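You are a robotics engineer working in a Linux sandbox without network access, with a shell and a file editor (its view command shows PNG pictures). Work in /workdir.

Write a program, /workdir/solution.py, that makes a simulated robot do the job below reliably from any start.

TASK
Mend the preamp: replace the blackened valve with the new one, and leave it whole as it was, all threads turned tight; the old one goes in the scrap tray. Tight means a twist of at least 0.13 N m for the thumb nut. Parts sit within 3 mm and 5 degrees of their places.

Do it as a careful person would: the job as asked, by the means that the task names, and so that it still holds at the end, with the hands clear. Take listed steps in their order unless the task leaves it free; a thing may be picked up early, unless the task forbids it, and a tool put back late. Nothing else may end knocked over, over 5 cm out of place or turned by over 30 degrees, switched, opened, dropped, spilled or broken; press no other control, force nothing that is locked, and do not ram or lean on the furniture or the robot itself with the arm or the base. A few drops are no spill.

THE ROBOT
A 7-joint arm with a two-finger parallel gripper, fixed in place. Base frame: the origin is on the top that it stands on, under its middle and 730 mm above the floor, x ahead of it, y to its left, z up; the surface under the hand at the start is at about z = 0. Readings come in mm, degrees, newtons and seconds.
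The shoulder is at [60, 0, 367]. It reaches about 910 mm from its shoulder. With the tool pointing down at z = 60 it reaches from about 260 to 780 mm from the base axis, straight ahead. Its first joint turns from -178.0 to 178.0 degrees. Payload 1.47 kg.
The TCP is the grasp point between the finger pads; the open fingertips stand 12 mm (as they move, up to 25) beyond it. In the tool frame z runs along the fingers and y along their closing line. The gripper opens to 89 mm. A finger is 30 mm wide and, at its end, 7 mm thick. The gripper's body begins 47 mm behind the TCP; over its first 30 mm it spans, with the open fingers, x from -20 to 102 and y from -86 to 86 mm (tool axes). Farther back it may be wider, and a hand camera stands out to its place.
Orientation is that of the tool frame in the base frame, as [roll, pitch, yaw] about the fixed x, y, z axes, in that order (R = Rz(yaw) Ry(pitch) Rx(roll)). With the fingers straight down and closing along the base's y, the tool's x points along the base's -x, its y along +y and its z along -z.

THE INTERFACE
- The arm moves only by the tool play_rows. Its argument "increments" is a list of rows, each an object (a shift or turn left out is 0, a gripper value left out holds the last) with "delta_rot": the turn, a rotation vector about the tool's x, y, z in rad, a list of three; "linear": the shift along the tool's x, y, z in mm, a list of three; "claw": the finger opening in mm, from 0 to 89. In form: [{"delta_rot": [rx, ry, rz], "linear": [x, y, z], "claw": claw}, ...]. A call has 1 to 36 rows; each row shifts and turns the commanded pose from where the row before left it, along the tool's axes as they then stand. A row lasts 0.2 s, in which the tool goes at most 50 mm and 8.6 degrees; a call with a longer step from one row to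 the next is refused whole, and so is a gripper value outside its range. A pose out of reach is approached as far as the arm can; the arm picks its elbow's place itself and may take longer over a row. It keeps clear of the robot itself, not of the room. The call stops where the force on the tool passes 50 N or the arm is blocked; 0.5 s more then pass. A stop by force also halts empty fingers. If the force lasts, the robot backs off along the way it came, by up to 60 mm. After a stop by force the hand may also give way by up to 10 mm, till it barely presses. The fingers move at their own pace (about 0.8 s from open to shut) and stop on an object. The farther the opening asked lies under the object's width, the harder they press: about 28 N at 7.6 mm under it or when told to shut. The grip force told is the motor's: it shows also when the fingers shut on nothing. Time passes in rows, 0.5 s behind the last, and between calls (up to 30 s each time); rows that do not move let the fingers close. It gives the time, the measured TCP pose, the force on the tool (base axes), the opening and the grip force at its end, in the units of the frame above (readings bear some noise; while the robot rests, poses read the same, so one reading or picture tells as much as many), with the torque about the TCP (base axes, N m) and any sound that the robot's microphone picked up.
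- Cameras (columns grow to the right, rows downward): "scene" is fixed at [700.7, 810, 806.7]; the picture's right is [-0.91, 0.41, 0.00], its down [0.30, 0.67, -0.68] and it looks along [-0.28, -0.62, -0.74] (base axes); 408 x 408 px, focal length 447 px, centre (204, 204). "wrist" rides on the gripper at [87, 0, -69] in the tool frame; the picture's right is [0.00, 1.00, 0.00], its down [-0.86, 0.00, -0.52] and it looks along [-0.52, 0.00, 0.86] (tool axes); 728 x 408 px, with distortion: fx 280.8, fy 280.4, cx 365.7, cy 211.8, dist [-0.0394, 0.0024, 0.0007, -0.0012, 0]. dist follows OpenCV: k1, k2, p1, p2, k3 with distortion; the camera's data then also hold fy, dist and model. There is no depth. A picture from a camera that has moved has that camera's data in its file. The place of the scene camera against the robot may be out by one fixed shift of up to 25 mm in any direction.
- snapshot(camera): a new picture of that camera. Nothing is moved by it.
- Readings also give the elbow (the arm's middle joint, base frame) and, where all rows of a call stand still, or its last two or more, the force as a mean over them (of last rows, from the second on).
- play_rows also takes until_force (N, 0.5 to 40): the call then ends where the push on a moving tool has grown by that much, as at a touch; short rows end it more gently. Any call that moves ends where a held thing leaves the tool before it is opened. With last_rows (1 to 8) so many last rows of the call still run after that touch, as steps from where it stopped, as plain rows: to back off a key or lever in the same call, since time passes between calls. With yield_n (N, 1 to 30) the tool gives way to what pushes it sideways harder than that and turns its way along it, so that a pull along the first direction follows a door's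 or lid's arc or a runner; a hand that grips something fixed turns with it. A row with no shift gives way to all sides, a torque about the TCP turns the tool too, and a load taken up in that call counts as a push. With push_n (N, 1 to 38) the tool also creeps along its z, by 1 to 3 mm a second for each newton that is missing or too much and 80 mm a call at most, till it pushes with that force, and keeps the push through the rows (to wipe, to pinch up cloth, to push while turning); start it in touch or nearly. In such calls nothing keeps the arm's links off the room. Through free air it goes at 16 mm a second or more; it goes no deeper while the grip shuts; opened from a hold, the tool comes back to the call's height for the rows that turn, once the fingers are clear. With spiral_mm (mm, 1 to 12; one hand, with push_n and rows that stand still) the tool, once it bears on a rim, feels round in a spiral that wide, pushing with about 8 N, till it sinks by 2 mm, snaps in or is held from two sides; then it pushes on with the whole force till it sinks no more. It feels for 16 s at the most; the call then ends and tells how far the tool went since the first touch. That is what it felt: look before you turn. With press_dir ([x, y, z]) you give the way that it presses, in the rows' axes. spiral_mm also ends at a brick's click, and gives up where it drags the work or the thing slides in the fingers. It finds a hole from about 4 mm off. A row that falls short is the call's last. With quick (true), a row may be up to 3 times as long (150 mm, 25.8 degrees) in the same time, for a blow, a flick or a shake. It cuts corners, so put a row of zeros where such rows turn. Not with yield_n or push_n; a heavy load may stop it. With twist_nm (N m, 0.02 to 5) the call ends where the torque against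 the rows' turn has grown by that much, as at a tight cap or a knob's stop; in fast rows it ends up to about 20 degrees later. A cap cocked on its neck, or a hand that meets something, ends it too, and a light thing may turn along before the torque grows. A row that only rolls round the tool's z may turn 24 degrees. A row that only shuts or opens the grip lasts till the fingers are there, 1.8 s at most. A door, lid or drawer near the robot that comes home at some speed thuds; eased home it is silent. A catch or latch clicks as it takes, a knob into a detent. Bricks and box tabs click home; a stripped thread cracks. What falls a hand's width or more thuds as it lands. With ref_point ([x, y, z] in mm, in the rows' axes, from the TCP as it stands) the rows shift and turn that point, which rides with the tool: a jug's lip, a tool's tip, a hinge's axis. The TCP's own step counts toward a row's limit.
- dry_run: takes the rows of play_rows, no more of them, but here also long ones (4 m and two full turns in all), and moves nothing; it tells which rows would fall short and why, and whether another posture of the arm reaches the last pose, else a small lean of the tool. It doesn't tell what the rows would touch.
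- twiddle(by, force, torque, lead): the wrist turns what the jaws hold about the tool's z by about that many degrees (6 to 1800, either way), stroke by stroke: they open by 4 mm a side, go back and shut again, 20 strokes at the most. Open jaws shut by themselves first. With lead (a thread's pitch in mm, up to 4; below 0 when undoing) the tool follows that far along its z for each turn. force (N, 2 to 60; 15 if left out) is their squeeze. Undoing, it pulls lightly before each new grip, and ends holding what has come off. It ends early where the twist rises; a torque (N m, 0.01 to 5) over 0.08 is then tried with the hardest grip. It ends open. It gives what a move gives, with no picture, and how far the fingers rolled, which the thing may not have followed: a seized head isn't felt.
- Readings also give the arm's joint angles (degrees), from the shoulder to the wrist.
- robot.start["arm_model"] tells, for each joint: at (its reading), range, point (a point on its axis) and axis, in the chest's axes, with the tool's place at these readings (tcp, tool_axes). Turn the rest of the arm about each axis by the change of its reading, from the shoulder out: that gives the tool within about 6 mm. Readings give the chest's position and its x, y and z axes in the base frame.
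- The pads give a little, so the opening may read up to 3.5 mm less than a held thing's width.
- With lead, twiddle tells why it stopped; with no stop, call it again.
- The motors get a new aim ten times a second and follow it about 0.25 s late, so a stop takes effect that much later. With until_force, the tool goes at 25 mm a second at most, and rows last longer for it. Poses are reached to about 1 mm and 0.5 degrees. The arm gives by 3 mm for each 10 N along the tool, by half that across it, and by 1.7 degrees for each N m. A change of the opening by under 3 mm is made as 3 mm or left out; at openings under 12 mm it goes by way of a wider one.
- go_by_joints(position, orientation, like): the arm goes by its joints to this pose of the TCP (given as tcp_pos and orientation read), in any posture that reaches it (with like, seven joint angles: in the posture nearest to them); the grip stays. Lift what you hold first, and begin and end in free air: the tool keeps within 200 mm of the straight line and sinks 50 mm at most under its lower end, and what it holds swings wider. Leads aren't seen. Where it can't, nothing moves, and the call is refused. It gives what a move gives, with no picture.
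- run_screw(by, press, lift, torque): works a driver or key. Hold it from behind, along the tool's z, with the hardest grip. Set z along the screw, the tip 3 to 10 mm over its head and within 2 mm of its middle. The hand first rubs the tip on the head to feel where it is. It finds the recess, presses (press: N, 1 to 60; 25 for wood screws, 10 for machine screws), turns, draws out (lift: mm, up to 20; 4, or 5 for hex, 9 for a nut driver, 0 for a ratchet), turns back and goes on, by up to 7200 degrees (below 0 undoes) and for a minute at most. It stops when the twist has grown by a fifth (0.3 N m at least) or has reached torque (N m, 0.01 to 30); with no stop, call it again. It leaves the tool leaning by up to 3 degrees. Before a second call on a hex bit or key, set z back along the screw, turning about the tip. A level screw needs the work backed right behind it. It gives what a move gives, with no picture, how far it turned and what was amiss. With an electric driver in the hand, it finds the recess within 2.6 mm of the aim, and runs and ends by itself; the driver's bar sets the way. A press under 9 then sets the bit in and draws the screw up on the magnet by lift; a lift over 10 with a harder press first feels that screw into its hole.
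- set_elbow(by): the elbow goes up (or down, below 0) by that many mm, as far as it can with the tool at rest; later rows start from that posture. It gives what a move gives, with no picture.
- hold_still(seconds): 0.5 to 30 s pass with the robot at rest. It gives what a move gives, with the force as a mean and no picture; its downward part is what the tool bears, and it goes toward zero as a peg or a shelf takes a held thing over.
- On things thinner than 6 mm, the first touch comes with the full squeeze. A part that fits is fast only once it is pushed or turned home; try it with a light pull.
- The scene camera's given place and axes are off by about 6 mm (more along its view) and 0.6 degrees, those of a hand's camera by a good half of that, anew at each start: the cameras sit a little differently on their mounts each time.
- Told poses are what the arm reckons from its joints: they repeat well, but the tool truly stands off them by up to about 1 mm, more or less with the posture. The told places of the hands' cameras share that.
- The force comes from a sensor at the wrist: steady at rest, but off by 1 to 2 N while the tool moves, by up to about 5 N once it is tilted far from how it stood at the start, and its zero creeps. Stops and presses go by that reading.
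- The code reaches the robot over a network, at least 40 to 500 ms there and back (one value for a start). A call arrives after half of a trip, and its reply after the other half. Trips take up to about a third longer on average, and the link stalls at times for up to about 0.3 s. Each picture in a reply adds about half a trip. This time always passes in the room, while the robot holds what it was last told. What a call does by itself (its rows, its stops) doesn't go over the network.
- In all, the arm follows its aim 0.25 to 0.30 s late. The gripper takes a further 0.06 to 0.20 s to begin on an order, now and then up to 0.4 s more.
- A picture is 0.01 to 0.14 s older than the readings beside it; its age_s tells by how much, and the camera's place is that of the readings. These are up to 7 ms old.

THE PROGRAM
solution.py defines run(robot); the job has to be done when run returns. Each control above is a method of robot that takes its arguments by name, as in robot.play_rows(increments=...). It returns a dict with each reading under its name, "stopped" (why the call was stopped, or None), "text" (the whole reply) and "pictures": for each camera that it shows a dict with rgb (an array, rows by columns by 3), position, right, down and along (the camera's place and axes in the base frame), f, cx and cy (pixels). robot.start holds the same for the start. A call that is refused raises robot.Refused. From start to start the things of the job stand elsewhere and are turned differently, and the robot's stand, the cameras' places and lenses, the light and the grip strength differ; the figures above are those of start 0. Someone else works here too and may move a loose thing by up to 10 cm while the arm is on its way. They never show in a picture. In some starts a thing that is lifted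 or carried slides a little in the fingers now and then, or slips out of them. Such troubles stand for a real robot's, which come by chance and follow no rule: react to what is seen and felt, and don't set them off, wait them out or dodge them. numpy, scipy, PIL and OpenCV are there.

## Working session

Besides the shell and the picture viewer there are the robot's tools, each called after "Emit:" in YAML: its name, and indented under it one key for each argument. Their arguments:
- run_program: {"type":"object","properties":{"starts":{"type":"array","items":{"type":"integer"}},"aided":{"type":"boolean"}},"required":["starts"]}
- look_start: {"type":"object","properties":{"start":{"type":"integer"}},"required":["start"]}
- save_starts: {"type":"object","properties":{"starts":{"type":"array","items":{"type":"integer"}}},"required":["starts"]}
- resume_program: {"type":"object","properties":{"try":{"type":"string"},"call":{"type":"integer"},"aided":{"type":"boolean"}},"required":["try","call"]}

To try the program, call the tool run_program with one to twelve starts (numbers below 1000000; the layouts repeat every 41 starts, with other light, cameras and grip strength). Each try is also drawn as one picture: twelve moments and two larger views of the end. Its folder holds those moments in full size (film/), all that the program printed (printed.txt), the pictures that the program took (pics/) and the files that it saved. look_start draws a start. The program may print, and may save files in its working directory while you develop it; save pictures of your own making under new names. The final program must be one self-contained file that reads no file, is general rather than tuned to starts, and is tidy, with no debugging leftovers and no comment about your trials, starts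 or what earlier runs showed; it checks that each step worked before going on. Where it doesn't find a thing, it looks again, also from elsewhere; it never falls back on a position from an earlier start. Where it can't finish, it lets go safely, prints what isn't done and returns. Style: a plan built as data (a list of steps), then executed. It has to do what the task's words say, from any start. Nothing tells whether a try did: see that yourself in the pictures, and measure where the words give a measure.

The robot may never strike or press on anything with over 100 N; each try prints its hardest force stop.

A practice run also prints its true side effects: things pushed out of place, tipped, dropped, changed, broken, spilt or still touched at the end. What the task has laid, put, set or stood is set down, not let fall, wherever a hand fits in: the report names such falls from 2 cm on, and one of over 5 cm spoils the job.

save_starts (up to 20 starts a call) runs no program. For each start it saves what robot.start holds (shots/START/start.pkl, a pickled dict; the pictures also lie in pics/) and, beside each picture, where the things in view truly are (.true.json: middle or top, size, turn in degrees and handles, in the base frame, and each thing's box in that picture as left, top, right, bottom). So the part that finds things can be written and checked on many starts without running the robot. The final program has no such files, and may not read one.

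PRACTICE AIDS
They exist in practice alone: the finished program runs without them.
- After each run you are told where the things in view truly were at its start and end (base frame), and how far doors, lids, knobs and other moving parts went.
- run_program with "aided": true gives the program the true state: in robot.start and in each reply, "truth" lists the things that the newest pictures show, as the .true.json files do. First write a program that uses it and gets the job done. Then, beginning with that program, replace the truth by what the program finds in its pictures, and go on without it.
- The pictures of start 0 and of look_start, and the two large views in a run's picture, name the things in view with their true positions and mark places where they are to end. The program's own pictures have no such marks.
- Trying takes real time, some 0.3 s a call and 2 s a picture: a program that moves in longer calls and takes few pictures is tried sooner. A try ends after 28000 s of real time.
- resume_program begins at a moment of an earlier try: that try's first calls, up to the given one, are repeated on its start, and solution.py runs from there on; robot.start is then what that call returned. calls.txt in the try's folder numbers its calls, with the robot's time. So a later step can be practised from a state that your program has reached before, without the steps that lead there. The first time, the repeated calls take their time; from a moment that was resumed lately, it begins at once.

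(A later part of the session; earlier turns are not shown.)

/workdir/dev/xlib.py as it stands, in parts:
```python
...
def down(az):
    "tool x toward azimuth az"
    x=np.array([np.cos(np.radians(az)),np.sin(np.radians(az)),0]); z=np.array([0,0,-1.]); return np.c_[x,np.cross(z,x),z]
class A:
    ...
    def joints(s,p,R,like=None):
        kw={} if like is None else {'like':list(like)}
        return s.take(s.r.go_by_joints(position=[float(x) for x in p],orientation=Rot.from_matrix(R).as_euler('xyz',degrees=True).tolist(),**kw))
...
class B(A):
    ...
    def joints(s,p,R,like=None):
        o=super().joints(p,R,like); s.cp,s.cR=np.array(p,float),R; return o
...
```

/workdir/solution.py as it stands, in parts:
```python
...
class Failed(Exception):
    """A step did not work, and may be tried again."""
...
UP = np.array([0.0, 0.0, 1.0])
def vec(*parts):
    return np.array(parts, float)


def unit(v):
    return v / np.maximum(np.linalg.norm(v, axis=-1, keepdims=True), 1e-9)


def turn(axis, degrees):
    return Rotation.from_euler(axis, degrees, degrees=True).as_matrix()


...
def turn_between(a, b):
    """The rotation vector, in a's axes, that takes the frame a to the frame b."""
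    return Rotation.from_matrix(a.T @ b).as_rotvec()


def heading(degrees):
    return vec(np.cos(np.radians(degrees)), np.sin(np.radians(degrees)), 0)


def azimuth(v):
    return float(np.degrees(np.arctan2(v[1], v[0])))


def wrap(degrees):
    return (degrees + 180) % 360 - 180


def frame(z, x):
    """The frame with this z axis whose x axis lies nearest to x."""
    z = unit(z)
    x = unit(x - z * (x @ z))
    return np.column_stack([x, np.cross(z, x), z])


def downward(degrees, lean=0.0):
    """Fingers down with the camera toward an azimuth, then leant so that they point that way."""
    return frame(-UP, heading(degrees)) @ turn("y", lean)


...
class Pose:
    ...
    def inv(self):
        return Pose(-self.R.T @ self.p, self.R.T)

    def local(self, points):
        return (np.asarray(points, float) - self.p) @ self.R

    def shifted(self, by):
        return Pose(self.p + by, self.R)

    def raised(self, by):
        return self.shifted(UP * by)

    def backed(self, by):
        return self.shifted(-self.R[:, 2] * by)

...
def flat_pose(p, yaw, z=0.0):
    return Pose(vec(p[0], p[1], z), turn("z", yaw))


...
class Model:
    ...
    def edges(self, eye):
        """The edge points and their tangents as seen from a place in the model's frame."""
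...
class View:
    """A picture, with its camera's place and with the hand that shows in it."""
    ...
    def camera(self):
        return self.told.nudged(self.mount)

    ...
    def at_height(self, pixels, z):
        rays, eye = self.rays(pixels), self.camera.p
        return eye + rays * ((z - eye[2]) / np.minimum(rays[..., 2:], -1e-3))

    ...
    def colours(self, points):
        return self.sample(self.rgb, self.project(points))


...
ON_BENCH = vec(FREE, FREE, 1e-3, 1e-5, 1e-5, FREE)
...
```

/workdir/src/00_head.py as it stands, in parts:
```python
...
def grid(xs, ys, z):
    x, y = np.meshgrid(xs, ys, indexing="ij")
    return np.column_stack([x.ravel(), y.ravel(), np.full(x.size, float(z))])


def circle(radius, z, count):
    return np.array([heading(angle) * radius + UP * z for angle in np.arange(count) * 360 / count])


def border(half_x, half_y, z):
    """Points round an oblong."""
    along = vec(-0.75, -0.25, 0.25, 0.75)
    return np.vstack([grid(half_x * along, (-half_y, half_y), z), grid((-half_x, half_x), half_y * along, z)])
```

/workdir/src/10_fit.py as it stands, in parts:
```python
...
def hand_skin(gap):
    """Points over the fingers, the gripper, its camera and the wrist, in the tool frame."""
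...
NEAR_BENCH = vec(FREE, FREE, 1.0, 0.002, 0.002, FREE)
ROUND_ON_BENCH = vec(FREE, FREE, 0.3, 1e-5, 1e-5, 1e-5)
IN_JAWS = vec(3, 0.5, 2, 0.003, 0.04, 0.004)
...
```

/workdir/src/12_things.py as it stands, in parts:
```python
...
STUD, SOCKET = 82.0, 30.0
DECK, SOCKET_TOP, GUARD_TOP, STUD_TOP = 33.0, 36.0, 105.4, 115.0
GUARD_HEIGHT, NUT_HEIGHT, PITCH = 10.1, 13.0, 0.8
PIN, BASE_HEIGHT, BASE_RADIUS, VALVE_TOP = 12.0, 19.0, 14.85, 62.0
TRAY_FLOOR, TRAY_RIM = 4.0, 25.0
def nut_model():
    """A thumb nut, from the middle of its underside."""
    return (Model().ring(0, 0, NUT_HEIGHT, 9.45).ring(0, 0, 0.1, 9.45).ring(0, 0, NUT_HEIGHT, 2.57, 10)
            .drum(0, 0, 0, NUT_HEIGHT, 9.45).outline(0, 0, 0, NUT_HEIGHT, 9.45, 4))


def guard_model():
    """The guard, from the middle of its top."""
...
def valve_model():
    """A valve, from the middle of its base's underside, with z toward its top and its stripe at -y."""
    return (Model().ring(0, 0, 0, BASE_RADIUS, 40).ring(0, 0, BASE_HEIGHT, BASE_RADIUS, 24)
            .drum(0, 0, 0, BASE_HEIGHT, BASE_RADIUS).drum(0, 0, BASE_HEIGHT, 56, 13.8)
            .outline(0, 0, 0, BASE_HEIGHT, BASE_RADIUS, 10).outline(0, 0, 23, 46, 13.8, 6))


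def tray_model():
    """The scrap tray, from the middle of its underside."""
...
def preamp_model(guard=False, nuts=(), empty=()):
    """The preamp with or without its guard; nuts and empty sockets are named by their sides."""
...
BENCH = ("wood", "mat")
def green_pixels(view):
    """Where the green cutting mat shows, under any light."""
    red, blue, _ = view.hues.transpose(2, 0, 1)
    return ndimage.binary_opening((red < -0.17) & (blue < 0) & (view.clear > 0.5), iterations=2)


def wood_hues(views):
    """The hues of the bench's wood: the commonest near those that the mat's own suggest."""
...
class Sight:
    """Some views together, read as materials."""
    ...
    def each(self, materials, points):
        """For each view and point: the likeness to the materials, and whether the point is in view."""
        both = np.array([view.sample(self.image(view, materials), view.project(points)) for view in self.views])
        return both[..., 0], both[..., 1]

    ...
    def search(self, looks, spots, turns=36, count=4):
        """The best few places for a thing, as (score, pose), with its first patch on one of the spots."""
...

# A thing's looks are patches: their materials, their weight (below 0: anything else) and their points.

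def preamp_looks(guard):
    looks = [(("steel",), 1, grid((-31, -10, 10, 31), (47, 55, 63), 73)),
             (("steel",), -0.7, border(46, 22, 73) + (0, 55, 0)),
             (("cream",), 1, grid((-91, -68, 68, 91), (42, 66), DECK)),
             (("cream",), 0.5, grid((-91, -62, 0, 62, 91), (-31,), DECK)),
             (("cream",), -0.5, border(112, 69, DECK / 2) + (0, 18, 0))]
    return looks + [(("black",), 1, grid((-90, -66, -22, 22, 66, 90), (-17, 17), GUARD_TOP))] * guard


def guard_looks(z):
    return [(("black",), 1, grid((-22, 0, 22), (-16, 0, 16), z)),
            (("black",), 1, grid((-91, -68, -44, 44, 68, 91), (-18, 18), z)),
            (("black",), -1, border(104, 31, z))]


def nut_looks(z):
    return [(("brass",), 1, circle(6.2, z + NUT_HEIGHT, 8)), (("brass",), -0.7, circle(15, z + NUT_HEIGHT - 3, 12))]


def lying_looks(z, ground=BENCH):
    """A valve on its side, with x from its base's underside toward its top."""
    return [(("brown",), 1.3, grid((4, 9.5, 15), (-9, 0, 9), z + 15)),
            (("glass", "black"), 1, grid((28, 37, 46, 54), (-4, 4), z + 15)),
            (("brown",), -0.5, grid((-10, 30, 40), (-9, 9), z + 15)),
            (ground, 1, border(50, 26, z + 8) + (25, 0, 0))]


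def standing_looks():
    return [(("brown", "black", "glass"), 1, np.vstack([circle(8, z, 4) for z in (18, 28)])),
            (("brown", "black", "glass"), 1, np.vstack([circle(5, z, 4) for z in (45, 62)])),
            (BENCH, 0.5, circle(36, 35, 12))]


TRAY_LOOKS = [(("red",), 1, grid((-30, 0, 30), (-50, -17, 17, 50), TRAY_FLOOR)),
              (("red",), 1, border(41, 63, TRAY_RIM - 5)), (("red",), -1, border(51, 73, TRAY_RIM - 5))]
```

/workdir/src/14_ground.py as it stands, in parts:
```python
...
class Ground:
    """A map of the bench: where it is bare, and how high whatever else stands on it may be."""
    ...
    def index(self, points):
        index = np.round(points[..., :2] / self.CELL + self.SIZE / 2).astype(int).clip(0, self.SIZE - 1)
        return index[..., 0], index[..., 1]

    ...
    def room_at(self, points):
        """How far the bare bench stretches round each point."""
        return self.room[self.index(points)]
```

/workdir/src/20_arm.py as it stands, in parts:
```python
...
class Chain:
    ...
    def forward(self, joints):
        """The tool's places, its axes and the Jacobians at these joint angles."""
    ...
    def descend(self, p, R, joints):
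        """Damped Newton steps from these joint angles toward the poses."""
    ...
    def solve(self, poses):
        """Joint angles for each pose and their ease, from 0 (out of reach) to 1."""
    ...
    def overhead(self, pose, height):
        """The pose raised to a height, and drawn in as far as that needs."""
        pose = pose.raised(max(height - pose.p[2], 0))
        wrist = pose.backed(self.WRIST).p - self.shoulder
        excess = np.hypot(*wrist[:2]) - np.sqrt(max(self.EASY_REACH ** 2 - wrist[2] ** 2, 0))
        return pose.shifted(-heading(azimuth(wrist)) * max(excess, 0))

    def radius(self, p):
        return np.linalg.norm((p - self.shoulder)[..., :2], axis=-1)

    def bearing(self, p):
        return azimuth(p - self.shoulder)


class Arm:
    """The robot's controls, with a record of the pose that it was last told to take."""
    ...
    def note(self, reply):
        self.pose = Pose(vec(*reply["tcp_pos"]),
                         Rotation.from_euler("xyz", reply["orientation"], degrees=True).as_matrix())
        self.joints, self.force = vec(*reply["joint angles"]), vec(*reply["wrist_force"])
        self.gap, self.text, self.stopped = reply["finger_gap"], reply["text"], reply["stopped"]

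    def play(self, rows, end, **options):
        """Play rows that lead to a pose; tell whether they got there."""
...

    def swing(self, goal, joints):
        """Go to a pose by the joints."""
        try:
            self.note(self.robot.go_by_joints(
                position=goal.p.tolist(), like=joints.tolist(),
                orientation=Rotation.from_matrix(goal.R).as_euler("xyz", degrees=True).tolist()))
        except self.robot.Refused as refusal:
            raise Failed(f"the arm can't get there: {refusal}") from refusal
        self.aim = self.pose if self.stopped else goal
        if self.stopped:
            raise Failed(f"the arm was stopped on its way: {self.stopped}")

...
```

View /workdir/dev/t.png

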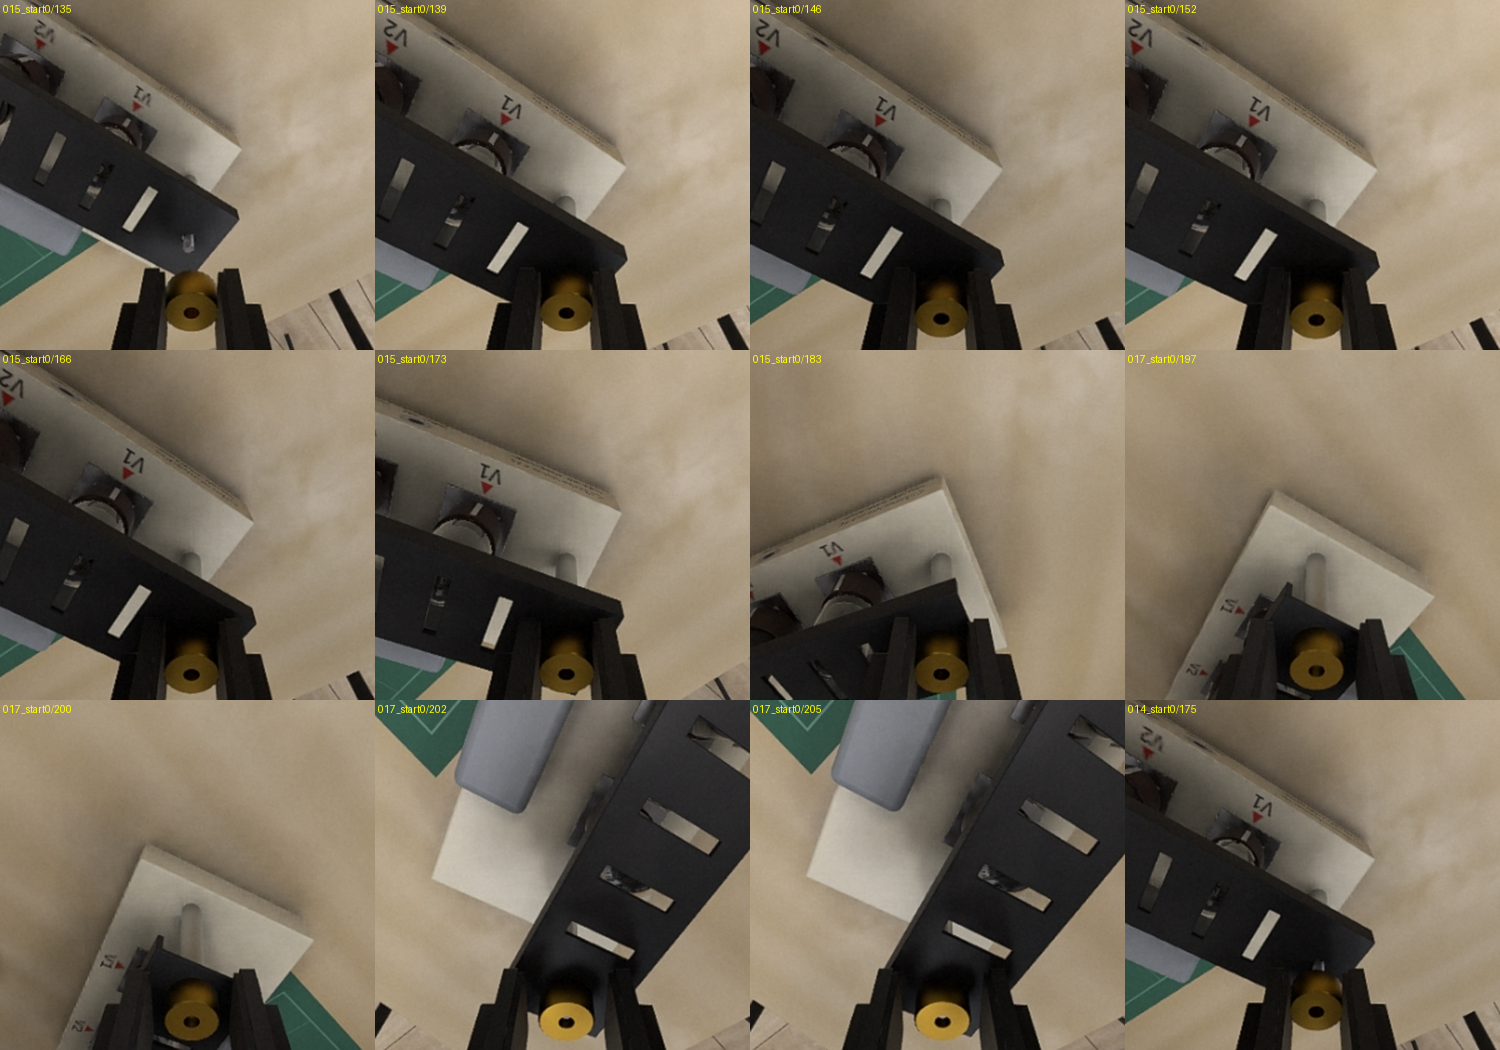

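```bash
cd /workdir && python - <<'E'
p='src/12_things.py'; s=open(p).read()
i=s.index("# A thing's looks are patches")
s=s[:i]+'''# A thing's looks are patches: their materials, their weight (below 0: anything else) and their points.

@dataclass(eq=False)
class Posture:
    """A way for a thing to lie: its looks in a level frame on the bench, and its own frame in that one."""
    looks: list
    offset: Pose
    slack: np.ndarray
    turns: int = 36


def preamp_posture(guard):
    looks = [(("steel",), 1, grid((-31, -10, 10, 31), (47, 55, 63), 73)),
             (("steel",), -0.7, border(46, 22, 73) + (0, 55, 0)),
             (("cream",), 1, grid((-91, -68, 68, 91), (42, 66), DECK)),
             (("cream",), 0.5, grid((-91, -62, 0, 62, 91), (-31,), DECK)),
             (("cream",), -0.5, border(112, 69, DECK / 2) + (0, 18, 0))]
    looks += [(("black",), 1, grid((-90, -66, -22, 22, 66, 90), (-17, 17), GUARD_TOP))] * guard
    return Posture(looks, Pose(0 * UP), NEAR_BENCH)


def lying_posture(z, ground):
    """A valve on its side, with the level frame's x from its base's underside toward its top."""
    looks = [(("brown",), 1.3, grid((4, 9.5, 15), (-9, 0, 9), z + 15)),
             (("glass", "black"), 1, grid((28, 37, 46, 54), (-4, 4), z + 15)),
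             (("brown",), -0.5, grid((-10, 30, 40), (-9, 9), z + 15)),
             (ground, 1, border(50, 26, z + 8) + (25, 0, 0))]
    return Posture(looks, Pose(UP * (z + 15.3), frame(vec(1, 0, -0.03), UP)), vec(0.7, 5, 5, 0.2, 0.02, 1e-4))


TRAY_FLAT = Posture([(("red",), 1, grid((-30, 0, 30), (-50, -17, 17, 50), TRAY_FLOOR)),
                     (("red",), 1, border(41, 63, TRAY_RIM - 5)),
                     (("red",), -1, border(51, 73, TRAY_RIM - 5))], Pose(0 * UP), ON_BENCH)
GUARD_FLAT = Posture([(("black",), 1, grid((-22, 0, 22), (-16, 0, 16), GUARD_HEIGHT)),
                      (("black",), 1, grid((-91, -68, -44, 44, 68, 91), (-18, 18), GUARD_HEIGHT)),
                      (BENCH, 1, border(106, 33, GUARD_HEIGHT / 2))], Pose(UP * GUARD_HEIGHT), NEAR_BENCH)
NUT_FLAT = Posture([(("brass",), 1, circle(6.2, NUT_HEIGHT, 8)),
                    (("brass",), -0.7, circle(15, NUT_HEIGHT - 3, 12)),
                    (BENCH, 0.5, circle(24, NUT_HEIGHT / 2, 12))], Pose(0 * UP), ROUND_ON_BENCH, 1)
STANDING = Posture([(("brown",), 1, circle(10, PIN + 2, 6)),
                    (("black", "glass"), 1, np.vstack([circle(5, PIN + z, 4) for z in (35, 50)])),
                    (BENCH, 0.5, circle(36, 35, 12))], Pose(UP * PIN), ROUND_ON_BENCH, 1)
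LYING, SCRAPPED = lying_posture(0, BENCH), lying_posture(TRAY_FLOOR, ("red",))


def stripe_angle(views, pose):
    """By how much a valve is turned from a pose, told by the pale stripe on its base; None if that isn't seen."""
    angles = np.arange(0, 360, 1.0)
    outward = np.array([heading(angle - 90) for angle in angles])
    best, contrast = None, 0.35
    for view in views:
        points = pose(outward[:, None] * BASE_RADIUS + np.arange(4, 15, 2)[:, None] * UP)
        light = np.log(view.colours(points).mean(2) + 6).mean(1)
        facing = outward @ unit(pose.local(view.camera.p) * (1, 1, 0))
        band = (light - np.maximum(np.roll(light, 16), np.roll(light, -16))) * (facing > 0.3)
        peak = band.argmax()
        if band[peak] * facing[peak] > contrast:
            near = peak + np.arange(-14, 15)
            weight = np.maximum(light[near % 360] - (light[peak] - 0.7 * band[peak]), 0)
            best, contrast = wrap(float(near @ weight / weight.sum())), band[peak] * facing[peak]
    return best


'''
open(p,'w').write(s)
E
cat > src/16_bench.py <<'E'
@dataclass(eq=False)
class Part:
    """A thing of the job.  It is fitted at its home in the preamp, held, or loose at its pose."""
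    name: str
    model: Model
    postures: list
    width: float = 0.0
    home: Pose = None
    fitted: bool = False
    pose: Pose = None
    posture: Posture = None
    undone: float = 0.0

    @property
    def place(self):
        """The level frame in which a loose thing lies."""
        level = self.pose @ self.posture.offset.inv()
        return flat_pose(level.p, level.yaw)


class Bench:
    """What is known of the things on the bench and in the hand."""

    def __init__(self):
        self.preamp = Part("preamp", None, [])
        self.tray = Part("scrap tray", tray_model(), [TRAY_FLAT])
        self.guard = Part("guard", guard_model(), [GUARD_FLAT], 44, Pose(UP * GUARD_TOP), True)
        self.nuts = [Part(f"{name} thumb nut", nut_model(), [NUT_FLAT], 19, Pose(vec(x, 0, GUARD_TOP)), True)
                     for name, x in (("left", -STUD), ("right", STUD))]
        self.old = Part("blackened valve", valve_model(), [LYING, STANDING, SCRAPPED], 27.6, None, True)
        self.new = Part("new valve", valve_model(), [LYING, STANDING], 27.6)
        self.parts = [self.preamp, self.tray, self.guard, *self.nuts, self.old, self.new]
        self.held = self.grasp = self.wood = self.ground = None
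        self.set_fitted(self.guard, True)

    def set_fitted(self, part, fitted):
        """Note that a part is in the preamp or out of it, which changes the preamp's shape."""
        part.fitted = fitted
        empty = [] if self.old.fitted or self.new.fitted else [np.sign(self.old.home.p[0])]
        self.preamp.model = preamp_model(self.guard.fitted, [np.sign(n.home.p[0]) for n in self.nuts if n.fitted], empty)
        self.preamp.postures = [preamp_posture(self.guard.fitted)]

    def home(self, part):
        """Where a part sits when it is fitted."""
        return flat_pose(self.preamp.pose(part.home.p), self.preamp.pose.yaw, self.preamp.pose(part.home.p)[2])

    def loose(self):
        return [part for part in self.parts if not part.fitted and part is not self.held]

    def things(self, but=()):
        return [(part.model, part.pose) for part in self.loose() if part.pose is not None and part not in but]

    def distance(self, points, but=()):
        """How far points lie from all obstacles but some parts."""
        return np.min([self.ground.distance(points)] +
                      [model.distance(pose.local(points)) for model, pose in self.things(but)], 0)

    def spot(self, part, sight, spots, close):
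        """Look for a loose part at some spots, and tell whether it is there.  Close views must show its edges."""
        found = []
        for posture in part.postures:
            for score, place in sight.search(posture.looks, spots, posture.turns):
                pose = place @ posture.offset
                twins = [other for other in self.loose() if other is not part and other.width == part.width > 0]
                if score > 0.5 and all(np.linalg.norm((other.pose.p - pose.p)[:2]) > 25 for other in twins):
                    moved = 0 if part.pose is None else min(np.linalg.norm(part.pose.p - pose.p), 100)
                    found.append((score - moved / 1000, posture, pose))
        for _, posture, pose in sorted(found, key=lambda entry: -entry[0]):
            if part is self.guard and pose.R[:, 0] @ part.pose.R[:, 0] < 0:
                pose = pose @ flat_pose(0 * UP, 180)
            if close and part is not self.tray:
                pose, match = fit(sight.views, part.model, pose, posture.slack, (8, 6, 4, 3, 2, 2, 1.5))
                if match < 0.45:
                    continue
            part.pose, part.posture = pose, posture
            return True
        return False

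    def confirm(self, part, view):
        """Bring a loose part's pose up to date from a close view; tell whether it is still near there."""
        if part is self.preamp:
            pose, match = fit([view], part.model, part.place, NEAR_BENCH, (6, 4, 3, 2, 2, 1.5))
            if match > 0.6:
                part.pose = pose
                return True
        around = np.arange(-140, 141, 4)
        return self.spot(part, Sight([view], self.wood), grid(around, around, 0) + part.pose.p * (1, 1, 0), True)


E
cat > src/30_hand.py <<'E'
# ------------------------------------------------------------------- handling

HOVER, CRUISE = 45.0, 230.0
AROUND = np.arange(0, 360, 15.0)


class Handler:
    """Looking, travelling, picking up and setting down."""

    def __init__(self, robot):
        self.arm, self.bench = Arm(robot), Bench()
        self.chain = self.arm.chain
        self.bearing = self.mat_bearing(View(robot.start["pictures"]["scene"]))

    # Looking

    def look(self):
        view = self.arm.look()
        if self.bench.held:
            view.blinds.append((self.bench.held.model, view.tool @ self.bench.grasp))
        return view

    def mat_bearing(self, view):
        """The bearing of the cutting mat, round which the job lies; None if the view doesn't show it."""
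        points = view.at_height(np.argwhere(green_pixels(view))[:, ::-1], 0.0)
        points = points[self.chain.radius(points) < 950]
        return self.chain.bearing(np.median(points, 0)) if len(points) > 1000 else None

    def view_from_above(self, bearing, radius, lean, height=390):
        pose = Pose(self.chain.foot + heading(bearing) * radius + UP * height, downward(bearing, lean))
        self.arm.swing(pose, self.chain.solve([pose])[0][0])
        return self.look()

    def survey(self):
        """Find all loose things and map the bench, from as many places as that takes."""
        arm, bench = self.arm, self.bench
        arm.go(self.chain.overhead(arm.aim, 330), claw=None if bench.held else 0)
        start = self.chain.bearing(arm.aim.p)
        for offset in (0, -60, 60, -120, 120):
            if self.bearing is None:
                self.bearing = self.mat_bearing(self.view_from_above(np.clip(start + offset, -170, 170), 430, 30))
        if self.bearing is None:
            raise Failed("the cutting mat is not to be seen")
        span = np.arange(-1000, 1000, 6)
        spots = grid(span, span, 0)
        spots = spots[(np.abs(self.chain.radius(spots) - 570) < 380) &
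                      (unit(spots - self.chain.foot) @ heading(self.bearing + 5) > 0.25)]
        views, missing = [], bench.loose()
        for places in (((25, 420, 30), (5, 570, 20), (-15, 420, 30)),
                       ((-10, 640, 25, 330), (25, 640, 25, 330), (45, 430, 15), (5, 380, 5))):
            views += [self.view_from_above(self.bearing + offset, *place) for offset, *place in places]
            bench.wood = wood_hues(views)
            if bench.wood is None:
                continue
            sight = Sight(views, bench.wood)
            missing = [part for part in missing if not bench.spot(part, sight, spots, False)]
            if not missing:
                bench.ground = Ground(sight, bench.things())
                return
        self.bearing = None if bench.wood is None else self.bearing
        raise Failed("can't find the " + ", the ".join(part.name for part in missing))

    def check_grasp(self, view):
        """Bring the held part's place in the jaws up to date."""
        bench = self.bench
        pose, match = fit([view], bench.held.model, view.tool @ bench.grasp, IN_JAWS, axes=view.tool.R)
        if match < 0.4:
            raise Failed(f"the {bench.held.name} doesn't sit well in the jaws")
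        bench.grasp = view.tool.inv() @ pose

    def check_held(self):
        """Make sure that what should be in the jaws still is."""
        part = self.bench.held
        if part and (self.arm.gap < part.width - 6 or self.arm.lost):
            part.pose, self.bench.held = self.arm.pose @ self.bench.grasp, None
            raise Failed(f"the {part.name} slipped out of the jaws")

    # Travelling

    def clearance(self, poses, gap, load=None, but=()):
        """For each tool pose, how far the hand and its load (points in the tool frame) are from obstacles."""
        skin = hand_skin(gap) if load is None else np.vstack([hand_skin(gap), load])
        points = np.array([pose(skin) for pose in poses])
        hand_height = points[:, :len(hand_skin(gap)), 2].min(1)
        return np.minimum(self.bench.distance(points, but).min(1), 10 * hand_height)

    def rate(self, poses, gap, load=None, but=(), way=None):
        """What it costs to come down to each tool pose: much near obstacles and limits, endless beyond them."""
        ease = self.chain.solve(poses)[1]
        costs, able = np.full(len(poses), np.inf), np.flatnonzero(ease > 0.08)
        if len(able):
            near = [poses[i] for i in able]
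            hover = [pose.backed(HOVER) if way is None else pose.shifted(way) for pose in near]
            high = [self.chain.overhead(pose, CRUISE) for pose in hover]
            between = [Pose((a.p + b.p) / 2, a.R) for a, b in zip(hover, high)]
            room = np.min([self.clearance(stage, gap, load, but) for stage in (near, hover, between, high)], 0)
            ease = np.min([ease[able], self.chain.solve(hover)[1], self.chain.solve(high)[1]], 0)
            cost = 3 * np.maximum(1 - room / 22, 0) ** 2 + 3 * np.maximum(1 - ease / 0.6, 0) ** 2
            costs[able] = np.where((room > 3) & (ease > 0.08), cost, np.inf)
        return costs

    def load(self):
        return self.bench.grasp(self.bench.held.model.skin(15)) if self.bench.held else None

    def travel(self, goal, claw=None):
        """Go to a pose by way of a height at which nothing is in the way."""
        arm, chain = self.arm, self.chain
        gap = max(arm.gap, claw or 0)
        for height in (CRUISE - 50, CRUISE, 310, 390):
            start, end = chain.overhead(arm.aim, height), chain.overhead(goal, height)
            first = chain.descend(start.p[None], start.R[None], arm.joints[None])[0][0]
            last = chain.solve([end])[0][0]
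            places, axes, _ = chain.forward(np.linspace(first, last, 24))
            if self.bench.distance(np.array([Pose(p, R)(np.vstack([hand_skin(gap), self.load() if self.bench.held else UP]))
                                             for p, R in zip(places, axes)])).min() > 30:
                break
        self.go(start)
        try:
            arm.swing(end, last)
        finally:
            self.check_held()
        self.go(goal, claw=claw)

    def go(self, *goals, **options):
        try:
            self.arm.go(*goals, **options)
        finally:
            self.check_held()

    def touch(self, goal, force=3.0, step=2.0):
        touched = self.arm.touch(goal, force, step)
        self.check_held()
        return touched

    # Picking up

    def approach(self, part, grips, opening, also=0):
        """Hover over the best of some grips on a part, and return it; None if none of them will do.

        grips are (cost, tool pose) in the part's level frame, or in its home if it is fitted.
        The part is looked at from there, and followed if it isn't where it was.
        """
        bench = self.bench
        watched = bench.preamp if part.fitted else part

        def frame_now():
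            return bench.home(part) if part.fitted else part.place

        for _ in range(4):
            before, posture = frame_now(), part.posture
            poses = [before @ grip for _, grip in grips]
            costs = np.array([cost for cost, _ in grips]) + self.rate(poses, opening, but=[watched]) + also
            if np.isinf(costs.min()):
                return None
            grip = grips[costs.argmin()][1]
            self.travel((before @ grip).backed(HOVER), claw=opening)
            if not bench.confirm(watched, self.look()):
                raise Failed(f"the {watched.name} isn't where it was")
            after = frame_now()
            if part.posture is not posture:
                raise Failed(f"the {part.name} doesn't lie as it did")
            if np.linalg.norm(after.p - before.p) < 12 and abs(wrap(after.yaw - before.yaw)) < 10:
                return after @ grip
        raise Failed(f"the {part.name} keeps moving")

    def close_on(self, part, grip):
        """Come down to a grip and shut the jaws on the part."""
        self.go(grip.backed(HOVER - 12))
        if self.touch(grip, force=6, step=4):
            self.go(grip.backed(HOVER))
            raise Failed(f"the fingers met something at the {part.name}")
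        self.arm.grip(0)
        if not -5 < self.arm.gap - part.width < 3:
            raise Failed(f"the jaws missed the {part.name}")

    def hold(self, part, pose):
        """Note that a part, which was at a pose, is now held, centred and squared by the jaws."""
        grasp = self.arm.pose.inv() @ pose
        axis = grasp.R[:, 2]
        waist = grasp.p + axis * ((vec(0, 0, 15) - grasp.p) @ axis)
        square = frame(axis * (1, 0, 1), grasp.R[:, 0]) @ grasp.R.T
        self.bench.held = part
        self.bench.grasp = Pose(waist * (1, 0, 1) + square @ (grasp.p - waist), square @ grasp.R)
        self.bench.set_fitted(part, False)

    def pick_up(self, part, grips, opening, also=0):
        """Pick up a loose part; tell whether any of the grips would do."""
        grip = self.approach(part, grips, opening, also)
        if grip is None:
            return False
        self.close_on(part, grip)
        self.hold(part, part.pose)
        self.go(grip.raised(10), step=5)
        self.go(grip.backed(HOVER))
        return True

    # Setting down

    def resting(self, spot, axes, floor=0.0):
        """The tool pose with these axes at which the held part just rests on a floor, with its middle over a spot."""
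        load = self.load() @ axes.T
        middle = (load.min(0) + load.max(0)) / 2
        return Pose(vec(spot[0] - middle[0], spot[1] - middle[1], floor - load[:, 2].min()), axes)

    def free_places(self, turns, opening, count=250):
        """Some tool poses, each with one of these axes, that set the held part on roomy bare bench, and their costs."""
        bench = self.bench
        span = np.arange(-900, 900, 15)
        spots = grid(span, span, 0)
        spots = spots[(bench.ground.room_at(spots) > 20) & (np.abs(self.chain.radius(spots) - 490) < 180)]
        fingers = grid((-15, 15), (-opening / 2 - 8, opening / 2 + 8), 20)
        options = []
        for axes in turns:
            over = self.resting(0 * UP, axes)
            feet = spots[:, None] + over(np.vstack([self.load()[::3], fingers])) * (1, 1, 0) + UP * 5
            room = np.minimum(bench.ground.room_at(feet), bench.distance(feet)).min(1)
            costs = 4 * np.maximum(1 - room / 40, 0) ** 2 + np.linalg.norm(spots - bench.preamp.pose.p, axis=1) / 1000
            if bench.new in bench.loose():
                costs += np.maximum(1 - np.linalg.norm(feet - bench.new.pose.p, axis=2).min(1) / 130, 0)
            options += [(costs[i], over.shifted(spots[i])) for i in np.argsort(costs)[:count // len(turns)] if room[i] > 6]
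        poses = [pose for _, pose in options]
        if not poses:
            raise Failed(f"there is no room to set the {bench.held.name} down")
        return poses, np.array([cost for cost, _ in options]) + self.rate(poses, opening, self.load(), way=UP * HOVER)

    def set_down(self, goal, opening, posture):
        """Lower the held part from above a tool pose till it rests, and let go of it."""
        arm, bench = self.arm, self.bench
        self.go(goal.raised(9))
        if not self.touch(goal.raised(-7)):
            self.go(goal.raised(HOVER))
            raise Failed(f"the {bench.held.name} found nothing to rest on")
        self.go(arm.aim.raised(0.5))
        part, bench.held = bench.held, None
        part.pose, part.posture = arm.pose @ bench.grasp, posture
        arm.grip(opening)
        arm.go(arm.aim.backed(HOVER), step=15)

    def park(self, turns, opening, posture, wish=None):
        """Set the held part on the bare bench.  wish rates the poses that the part would be left at."""
        bench = self.bench
        poses, costs = self.free_places(turns, opening)
        if wish:
            costs += wish([pose @ bench.grasp for pose in poses])
        if np.isinf(costs.min()):
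            raise Failed(f"there is no room to set the {bench.held.name} down")
        goal = poses[costs.argmin()]
        self.travel(goal.raised(HOVER))
        view = self.look()
        like, seen = Sight([view], bench.wood).each(BENCH, goal(self.load()) * (1, 1, 0))
        if (seen - like).sum() > 0.4 * seen.sum() + 3:
            raise Failed(f"the place for the {bench.held.name} isn't free")
        self.set_down(goal, opening, posture)


E
cat > src/40_job.py <<'E'
# -------------------------------------------------------------------- the job

NUT_GRIP, GUARD_GRIP, VALVE_GRIP = 27.5, 15.5, 54.0
NUT_OPEN, GUARD_OPEN, VALVE_OPEN = 32.0, 60.0, 46.0
THREAD = 2180.0
TIGHT = 0.22


def grips_from_above(height, azimuths):
    return [(0.0, Pose(UP * height, downward(angle))) for angle in azimuths]


def lying_grips(leans, skews, rolls):
    """Grips on a lying valve that just clear the bench.  A lean above 0 points the fingers toward its pins."""
    grips = []
    for lean, skew, roll, side in product(leans, skews, rolls, (1, -1)):
        axes = turn("z", skew) @ turn("x", roll) @ downward(90 + 90 * side, lean * side)
        if side * lean >= 0 or abs(lean) < 40:
            waist = vec(-6 * np.sign(lean * side), 0, 15)
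            pose = Pose(vec(39, 0, 0) - axes @ waist, axes)
            lowest = min(pose(hand_skin(gap))[:, 2].min() for gap in (28, VALVE_OPEN + 4))
            pose = pose.backed((2.5 - lowest) / -axes[2, 2]) if lean == 0 else pose.raised(2.5 - lowest)
            grips.append(((skew / 25) ** 2 + (roll / 12) ** 2, pose))
    return grips


class Job(Handler):
    """The steps of the job.  Each can be called again after it has failed."""

    def calibrate(self):
        """Fit the hand camera's place on its mount to four views of the preamp."""
        arm, bench = self.arm, self.bench
        centre = bench.preamp.pose.p * (1, 1, 0)
        self.travel(Pose(centre + UP * 240, downward(self.chain.bearing(centre) + 135)), claw=50)
        views = [self.look()]
        for height in (180, 180, 240):
            arm.roll(90)
            arm.go(Pose(centre + UP * height, arm.aim.R))
            views.append(self.look())
        around = np.arange(-150, 151, 6)
        if not bench.spot(bench.preamp, Sight(views[-1:], bench.wood), grid(around, around, 0) + centre, False):
            raise Failed("the preamp isn't where it was")
        pose, match = fit(views, bench.preamp.model, bench.preamp.pose, ON_BENCH,
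                          (14, 10, 8, 6, 4, 3, 2, 2, 1.5, 1.5), calibrate=True)
        if match < 0.7:
            arm.mount[:] = 0
            raise Failed("the pictures of the preamp don't agree")
        bench.preamp.pose = pose

    # Parts that are put aside and fetched again

    def fetch(self, part):
        """Have a nut or the guard in the jaws, gripped from above."""
        if self.bench.held is part:
            return
        grips, opening = ((grips_from_above(GUARD_HEIGHT + GUARD_GRIP, (0, 180)), GUARD_OPEN) if part is self.bench.guard
                          else (grips_from_above(NUT_GRIP, AROUND), NUT_OPEN + 6))
        if not self.pick_up(part, grips, opening):
            raise Failed(f"the {part.name} lies out of reach")

    def put_aside(self):
        """Set whatever is held on the bench."""
        part = self.bench.held
        if part is self.bench.guard:
            self.park([downward(angle) for angle in AROUND], GUARD_OPEN, GUARD_FLAT)
        elif part in self.bench.nuts:
            self.park([downward(angle) for angle in AROUND[::3]], NUT_OPEN, NUT_FLAT)
        elif part:
            self.park([turn("z", angle) @ self.arm.aim.R for angle in AROUND[::2]], VALVE_OPEN,
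                      STANDING if (self.arm.aim @ self.bench.grasp).tilt < 10 else LYING)

    # Thumb nuts

    def stroke(self, nut):
        """The middle azimuth and the span of the widest clear turn of the hand over a nut."""
        centre = self.bench.home(nut).p + UP * NUT_GRIP
        azimuths = self.chain.bearing(centre) + np.arange(-150, 151, 15)
        poses = [Pose(centre, downward(angle)) for angle in azimuths]
        clear = (self.clearance(poses, NUT_OPEN, but=[self.bench.preamp]) > 12) & (self.chain.solve(poses)[1] > 0.05)
        labels, count = ndimage.label(clear)
        widest = azimuths[labels == 1 + np.bincount(labels, minlength=2)[1:].argmax()]
        if len(widest) < 4:
            raise Failed(f"there is no room to turn the {nut.name}")
        return widest.mean(), np.ptp(widest)

    def straddle(self, nut):
        """Bring the open jaws round a nut on its stud, in the middle of their stroke; return its span."""
        bench = self.bench
        for _ in range(3):
            middle, span = self.stroke(nut)
            before = bench.home(nut).p
            self.travel(Pose(before + UP * (NUT_GRIP + HOVER), downward(middle)), claw=NUT_OPEN)
            if not bench.confirm(bench.preamp, self.look()):
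                raise Failed("the preamp isn't where it was")
            if np.linalg.norm(bench.home(nut).p - before) < 12:
                grip = Pose(bench.home(nut).p + UP * (NUT_GRIP + nut.undone * PITCH / 360), downward(middle))
                self.go(grip.raised(25))
                if self.touch(grip, force=6, step=4):
                    raise Failed(f"the fingers met something at the {nut.name}")
                return span
        raise Failed("the preamp keeps moving")

    def unscrew(self, nut):
        """Undo a nut and lift it off its stud."""
        arm = self.arm
        span = self.straddle(nut)
        arm.roll(span / 2)
        for _ in range(int(1.6 * THREAD / span)):
            rise = min(span, max(THREAD - nut.undone, 0)) * PITCH / 360
            arm.grip(0)
            if abs(arm.gap - nut.width) > 4:
                raise Failed(f"the jaws missed the {nut.name}")
            if not arm.roll(-span, -rise):
                raise Failed(f"the {nut.name} won't turn")
            nut.undone = min(nut.undone + span, THREAD)
            if nut.undone > THREAD - 300:
                seat = arm.aim
                if not arm.touch(seat.raised(7), force=3.5, step=1):
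                    self.hold(nut, arm.pose @ Pose(vec(0, 0, NUT_GRIP), turn("x", 180)))
                    self.go(seat.raised(30), step=10)
                    return
                arm.go(seat)
            arm.roll(span, before=[{"claw": NUT_OPEN}])
        raise Failed(f"the {nut.name} doesn't come off")

    def remove_nut(self, nut):
        if nut.fitted:
            self.unscrew(nut)
        self.put_aside()

    def screw_down(self, nut):
        """Run a nut down its thread and turn it tight."""
        arm, bench = self.arm, self.bench
        span = self.straddle(nut)
        arm.roll(-span / 2)
        for _ in range(int(1.6 * THREAD / span)):
            arm.grip(0)
            start = arm.aim
            arm.go(start.raised(-1.5))
            sink = min(span, nut.undone) * PITCH / 360
            if not arm.roll(span, sink, twist_nm=0.1):
                break
            nut.undone = max(nut.undone - span, 0)
            arm.grip(NUT_OPEN)
            arm.go(arm.aim.raised(1.5))
            arm.roll(-span)
        else:
            raise Failed(f"the {nut.name} doesn't take its thread")
        arm.grip(NUT_OPEN)
        arm.roll(wrap(azimuth(arm.aim.R[:, 0]) - azimuth(start.R[:, 0]) + span / 2))
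        arm.go(Pose(vec(*start.p[:2], bench.home(nut).p[2] + NUT_GRIP), arm.aim.R))
        for _ in range(4):
            if arm.twiddle(40, TIGHT):
                break
        else:
            raise Failed(f"the {nut.name} doesn't get tight")
        arm.grip(NUT_OPEN)
        arm.go(arm.aim.raised(HOVER))
        nut.undone = 0

    def fit_nut(self, nut):
        if not nut.fitted:
            self.fetch(nut)
            middle, span = self.stroke(nut)
            yaw = self.bench.preamp.pose.yaw
            self.seat(nut, [angle for angle in (yaw - 90, yaw + 90, middle) if abs(wrap(angle - middle)) <= span / 2],
                      STUD_TOP - GUARD_TOP, 4.5, 3.0, NUT_OPEN)
            nut.undone = THREAD
            self.let_go(nut, NUT_OPEN)
        self.screw_down(nut)

    # Seating

    def seat(self, part, azimuths, rim, depth, force, opening):
        """Lower the held part toward its home till it has sunk by a depth below the rim that it would land on.

        azimuths are those that a round part allows the hand; others must lie as their home does.
        """
        arm, bench = self.arm, self.bench

        def tool_pose(yaw):
            return flat_pose(bench.home(part).p, yaw, bench.home(part).p[2]) @ bench.grasp.inv()

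        yaws = [angle + (Pose(0 * UP, downward(0)) @ bench.grasp).yaw for angle in azimuths] or [bench.home(part).yaw]
        costs = self.rate([tool_pose(yaw) for yaw in yaws], opening, but=[bench.preamp]) + 0.2 * np.arange(len(yaws))
        if np.isinf(costs.min()):
            raise Failed(f"the place of the {part.name} is out of reach")
        yaw = yaws[costs.argmin()] - bench.home(part).yaw
        self.travel(tool_pose(yaw + bench.home(part).yaw).raised(rim + 25))
        for miss in [0 * UP] * 3 + [*circle(0.8, 0, 6), *circle(1.5, 0, 8)]:
            view = self.look()
            self.check_grasp(view)
            before = bench.preamp.pose
            if not bench.confirm(bench.preamp, view) or np.linalg.norm(bench.preamp.pose.p - before.p) > 12:
                raise Failed("the preamp isn't where it was")
            goal = tool_pose(yaw + bench.home(part).yaw).shifted(miss)
            self.go(goal.raised(rim + 20), goal.raised(rim + 4), step=10, rest=1)
            self.touch(goal.raised(rim - depth - 3), force)
            sunk = goal.p[2] + rim - arm.pose.p[2]
            if sunk > depth - 1.5:
                return
            self.go(goal.raised(rim + 25))
        raise Failed(f"the {part.name} doesn't go into its place")

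    def let_go(self, part, opening):
        """Leave the held part fitted."""
        self.bench.held = None
        self.bench.set_fitted(part, True)
        self.arm.go(self.arm.aim.raised(0.5))
        self.arm.grip(opening)
        self.arm.go(self.arm.aim.raised(HOVER), step=15)

    # The guard

    def lift_out(self, part, grips, opening, height, force):
        """Grip a fitted part and draw it straight up."""
        grip = self.approach(part, grips, opening)
        if grip is None:
            raise Failed(f"the {part.name} is out of reach")
        self.close_on(part, grip)
        home = self.bench.home(part)
        if self.arm.touch(grip.raised(height), force):
            self.arm.go(grip)
            raise Failed(f"the {part.name} is stuck")
        self.hold(part, home.raised(height))
        self.check_held()
        self.go(grip.raised(height + 25))

    def remove_guard(self):
        if self.bench.guard.fitted:
            self.lift_out(self.bench.guard, grips_from_above(GUARD_GRIP, (0, 180)), GUARD_OPEN, 16, 6)
        self.put_aside()

    def fit_guard(self):
        guard = self.bench.guard
        self.fetch(guard)
        self.seat(guard, [], STUD_TOP - GUARD_TOP + 2, STUD_TOP - GUARD_TOP + 2, 4.0, GUARD_OPEN)
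        self.let_go(guard, GUARD_OPEN)

    # The valves

    def tell_valves_apart(self):
        bench = self.bench
        bench.old.home = bench.new.home = Pose(vec(SOCKET, 0, SOCKET_TOP))

    def pull_old_valve(self):
        bench = self.bench
        if bench.old.fitted:
            self.lift_out(bench.old, grips_from_above(VALVE_GRIP, (0, 180, 20, 160, -20, 200)), VALVE_OPEN, 22, 30)

    def scrap_old_valve(self):
        arm, bench = self.arm, self.bench
        old = bench.old
        if bench.held is not old:
            if old.posture is SCRAPPED:
                return
            self.fetch_valve(old)
        for _ in range(3):
            tray = bench.tray.pose
            turns = [downward(tray.yaw + angle, lean) for angle in AROUND for lean in range(0, 66, 5)]
            poses = [self.resting(tray.p, axes, TRAY_FLOOR) for axes in turns]
            slopes = np.array([abs(90 - (pose @ bench.grasp).tilt) for pose in poses])
            across = np.array([abs((pose @ bench.grasp).R[:, 2] @ tray.R[:, 0]) for pose in poses])
            costs = self.rate(poses, VALVE_OPEN, way=UP * HOVER) + (slopes / 35) ** 2 + 2 * across ** 2
            if np.isinf(costs.min()):
                raise Failed("the scrap tray is out of reach")
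            goal = poses[costs.argmin()]
            self.travel(goal.raised(HOVER + 20))
            if not bench.confirm(bench.tray, self.look()):
                raise Failed("the scrap tray isn't where it was")
            shift = bench.tray.pose.p - tray.p
            if np.linalg.norm(shift) < 12:
                self.set_down(goal.shifted(shift), VALVE_OPEN - 6, SCRAPPED)
                return
        raise Failed("the scrap tray keeps moving")

    def fetch_valve(self, valve):
        """Pick up a loose valve in any way."""
        grips = (grips_from_above(PIN + VALVE_GRIP, AROUND) if valve.posture is STANDING else
                 lying_grips((0, 20, -20, 35, -35, 50, -50), (0, 15, -15, 30, -30, 45, -45), (0, 10, -10, 20, -20)))
        if not self.pick_up(valve, grips, VALVE_OPEN + 4):
            raise Failed(f"the {valve.name} lies out of reach")

    def stand_new_valve(self):
        """Stand the new valve on its pins, so that it can be gripped from above."""
        bench, new = self.bench, self.bench.new
        grips = lying_grips((50, 45, 55, 60), (0, 10, -10, 20, -20, 30, -30), (0,))
        if new.posture is STANDING:
            return
        if not self.pick_up(new, grips, VALVE_OPEN + 4):
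            self.fetch_valve(new)

            def next_pick(poses):
                return self.rate([flat_pose(pose.p, azimuth(pose.R[:, 2])) @ grips[0][1] for pose in poses], VALVE_OPEN + 4)

            level = frame(vec(1, 0, 0), UP) @ frame(bench.grasp.R[:, 2], -UP).T
            self.park([turn("z", angle) @ level for angle in AROUND], VALVE_OPEN, LYING, next_pick)
            if not self.pick_up(new, grips, VALVE_OPEN + 4):
                raise Failed("the new valve lies out of reach")
        self.check_grasp(self.look())
        self.park([turn("z", angle) @ bench.grasp.R.T for angle in AROUND], VALVE_OPEN + 4, STANDING)

    def fit_new_valve(self):
        arm, bench = self.arm, self.bench
        new = bench.new
        self.stand_new_valve()
        centre = new.pose.p * (1, 1, 0) + UP * (PIN + VALVE_GRIP + HOVER)
        angle = None
        for offset in (0, 120, -120):
            if angle is None:
                self.travel(Pose(centre, downward(self.chain.bearing(centre) + offset)), claw=VALVE_OPEN)
                view = self.look()
                if not bench.confirm(new, view) or new.posture is not STANDING:
                    raise Failed("the new valve doesn't stand where it was put")
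                angle = stripe_angle([view], new.pose)
        if angle is None:
            raise Failed("the stripe on the new valve is not to be seen")
        stripe = new.pose.yaw + angle - 90
        offsets = (50, -50, 40, -40, 60, -60)
        inserting = [bench.home(new) @ Pose(UP * VALVE_GRIP, downward(offset - 90)) for offset in offsets]
        grips = grips_from_above(PIN + VALVE_GRIP, [stripe + offset - new.place.yaw for offset in offsets])
        if not self.pick_up(new, grips, VALVE_OPEN, self.rate(inserting, VALVE_OPEN - 6)):
            raise Failed("the new valve stands out of reach")
        view = self.look()
        self.check_grasp(view)
        angle = stripe_angle([view], view.tool @ bench.grasp)
        if angle is None:
            raise Failed("the stripe on the new valve is not to be seen")
        bench.grasp = bench.grasp @ flat_pose(0 * UP, angle)
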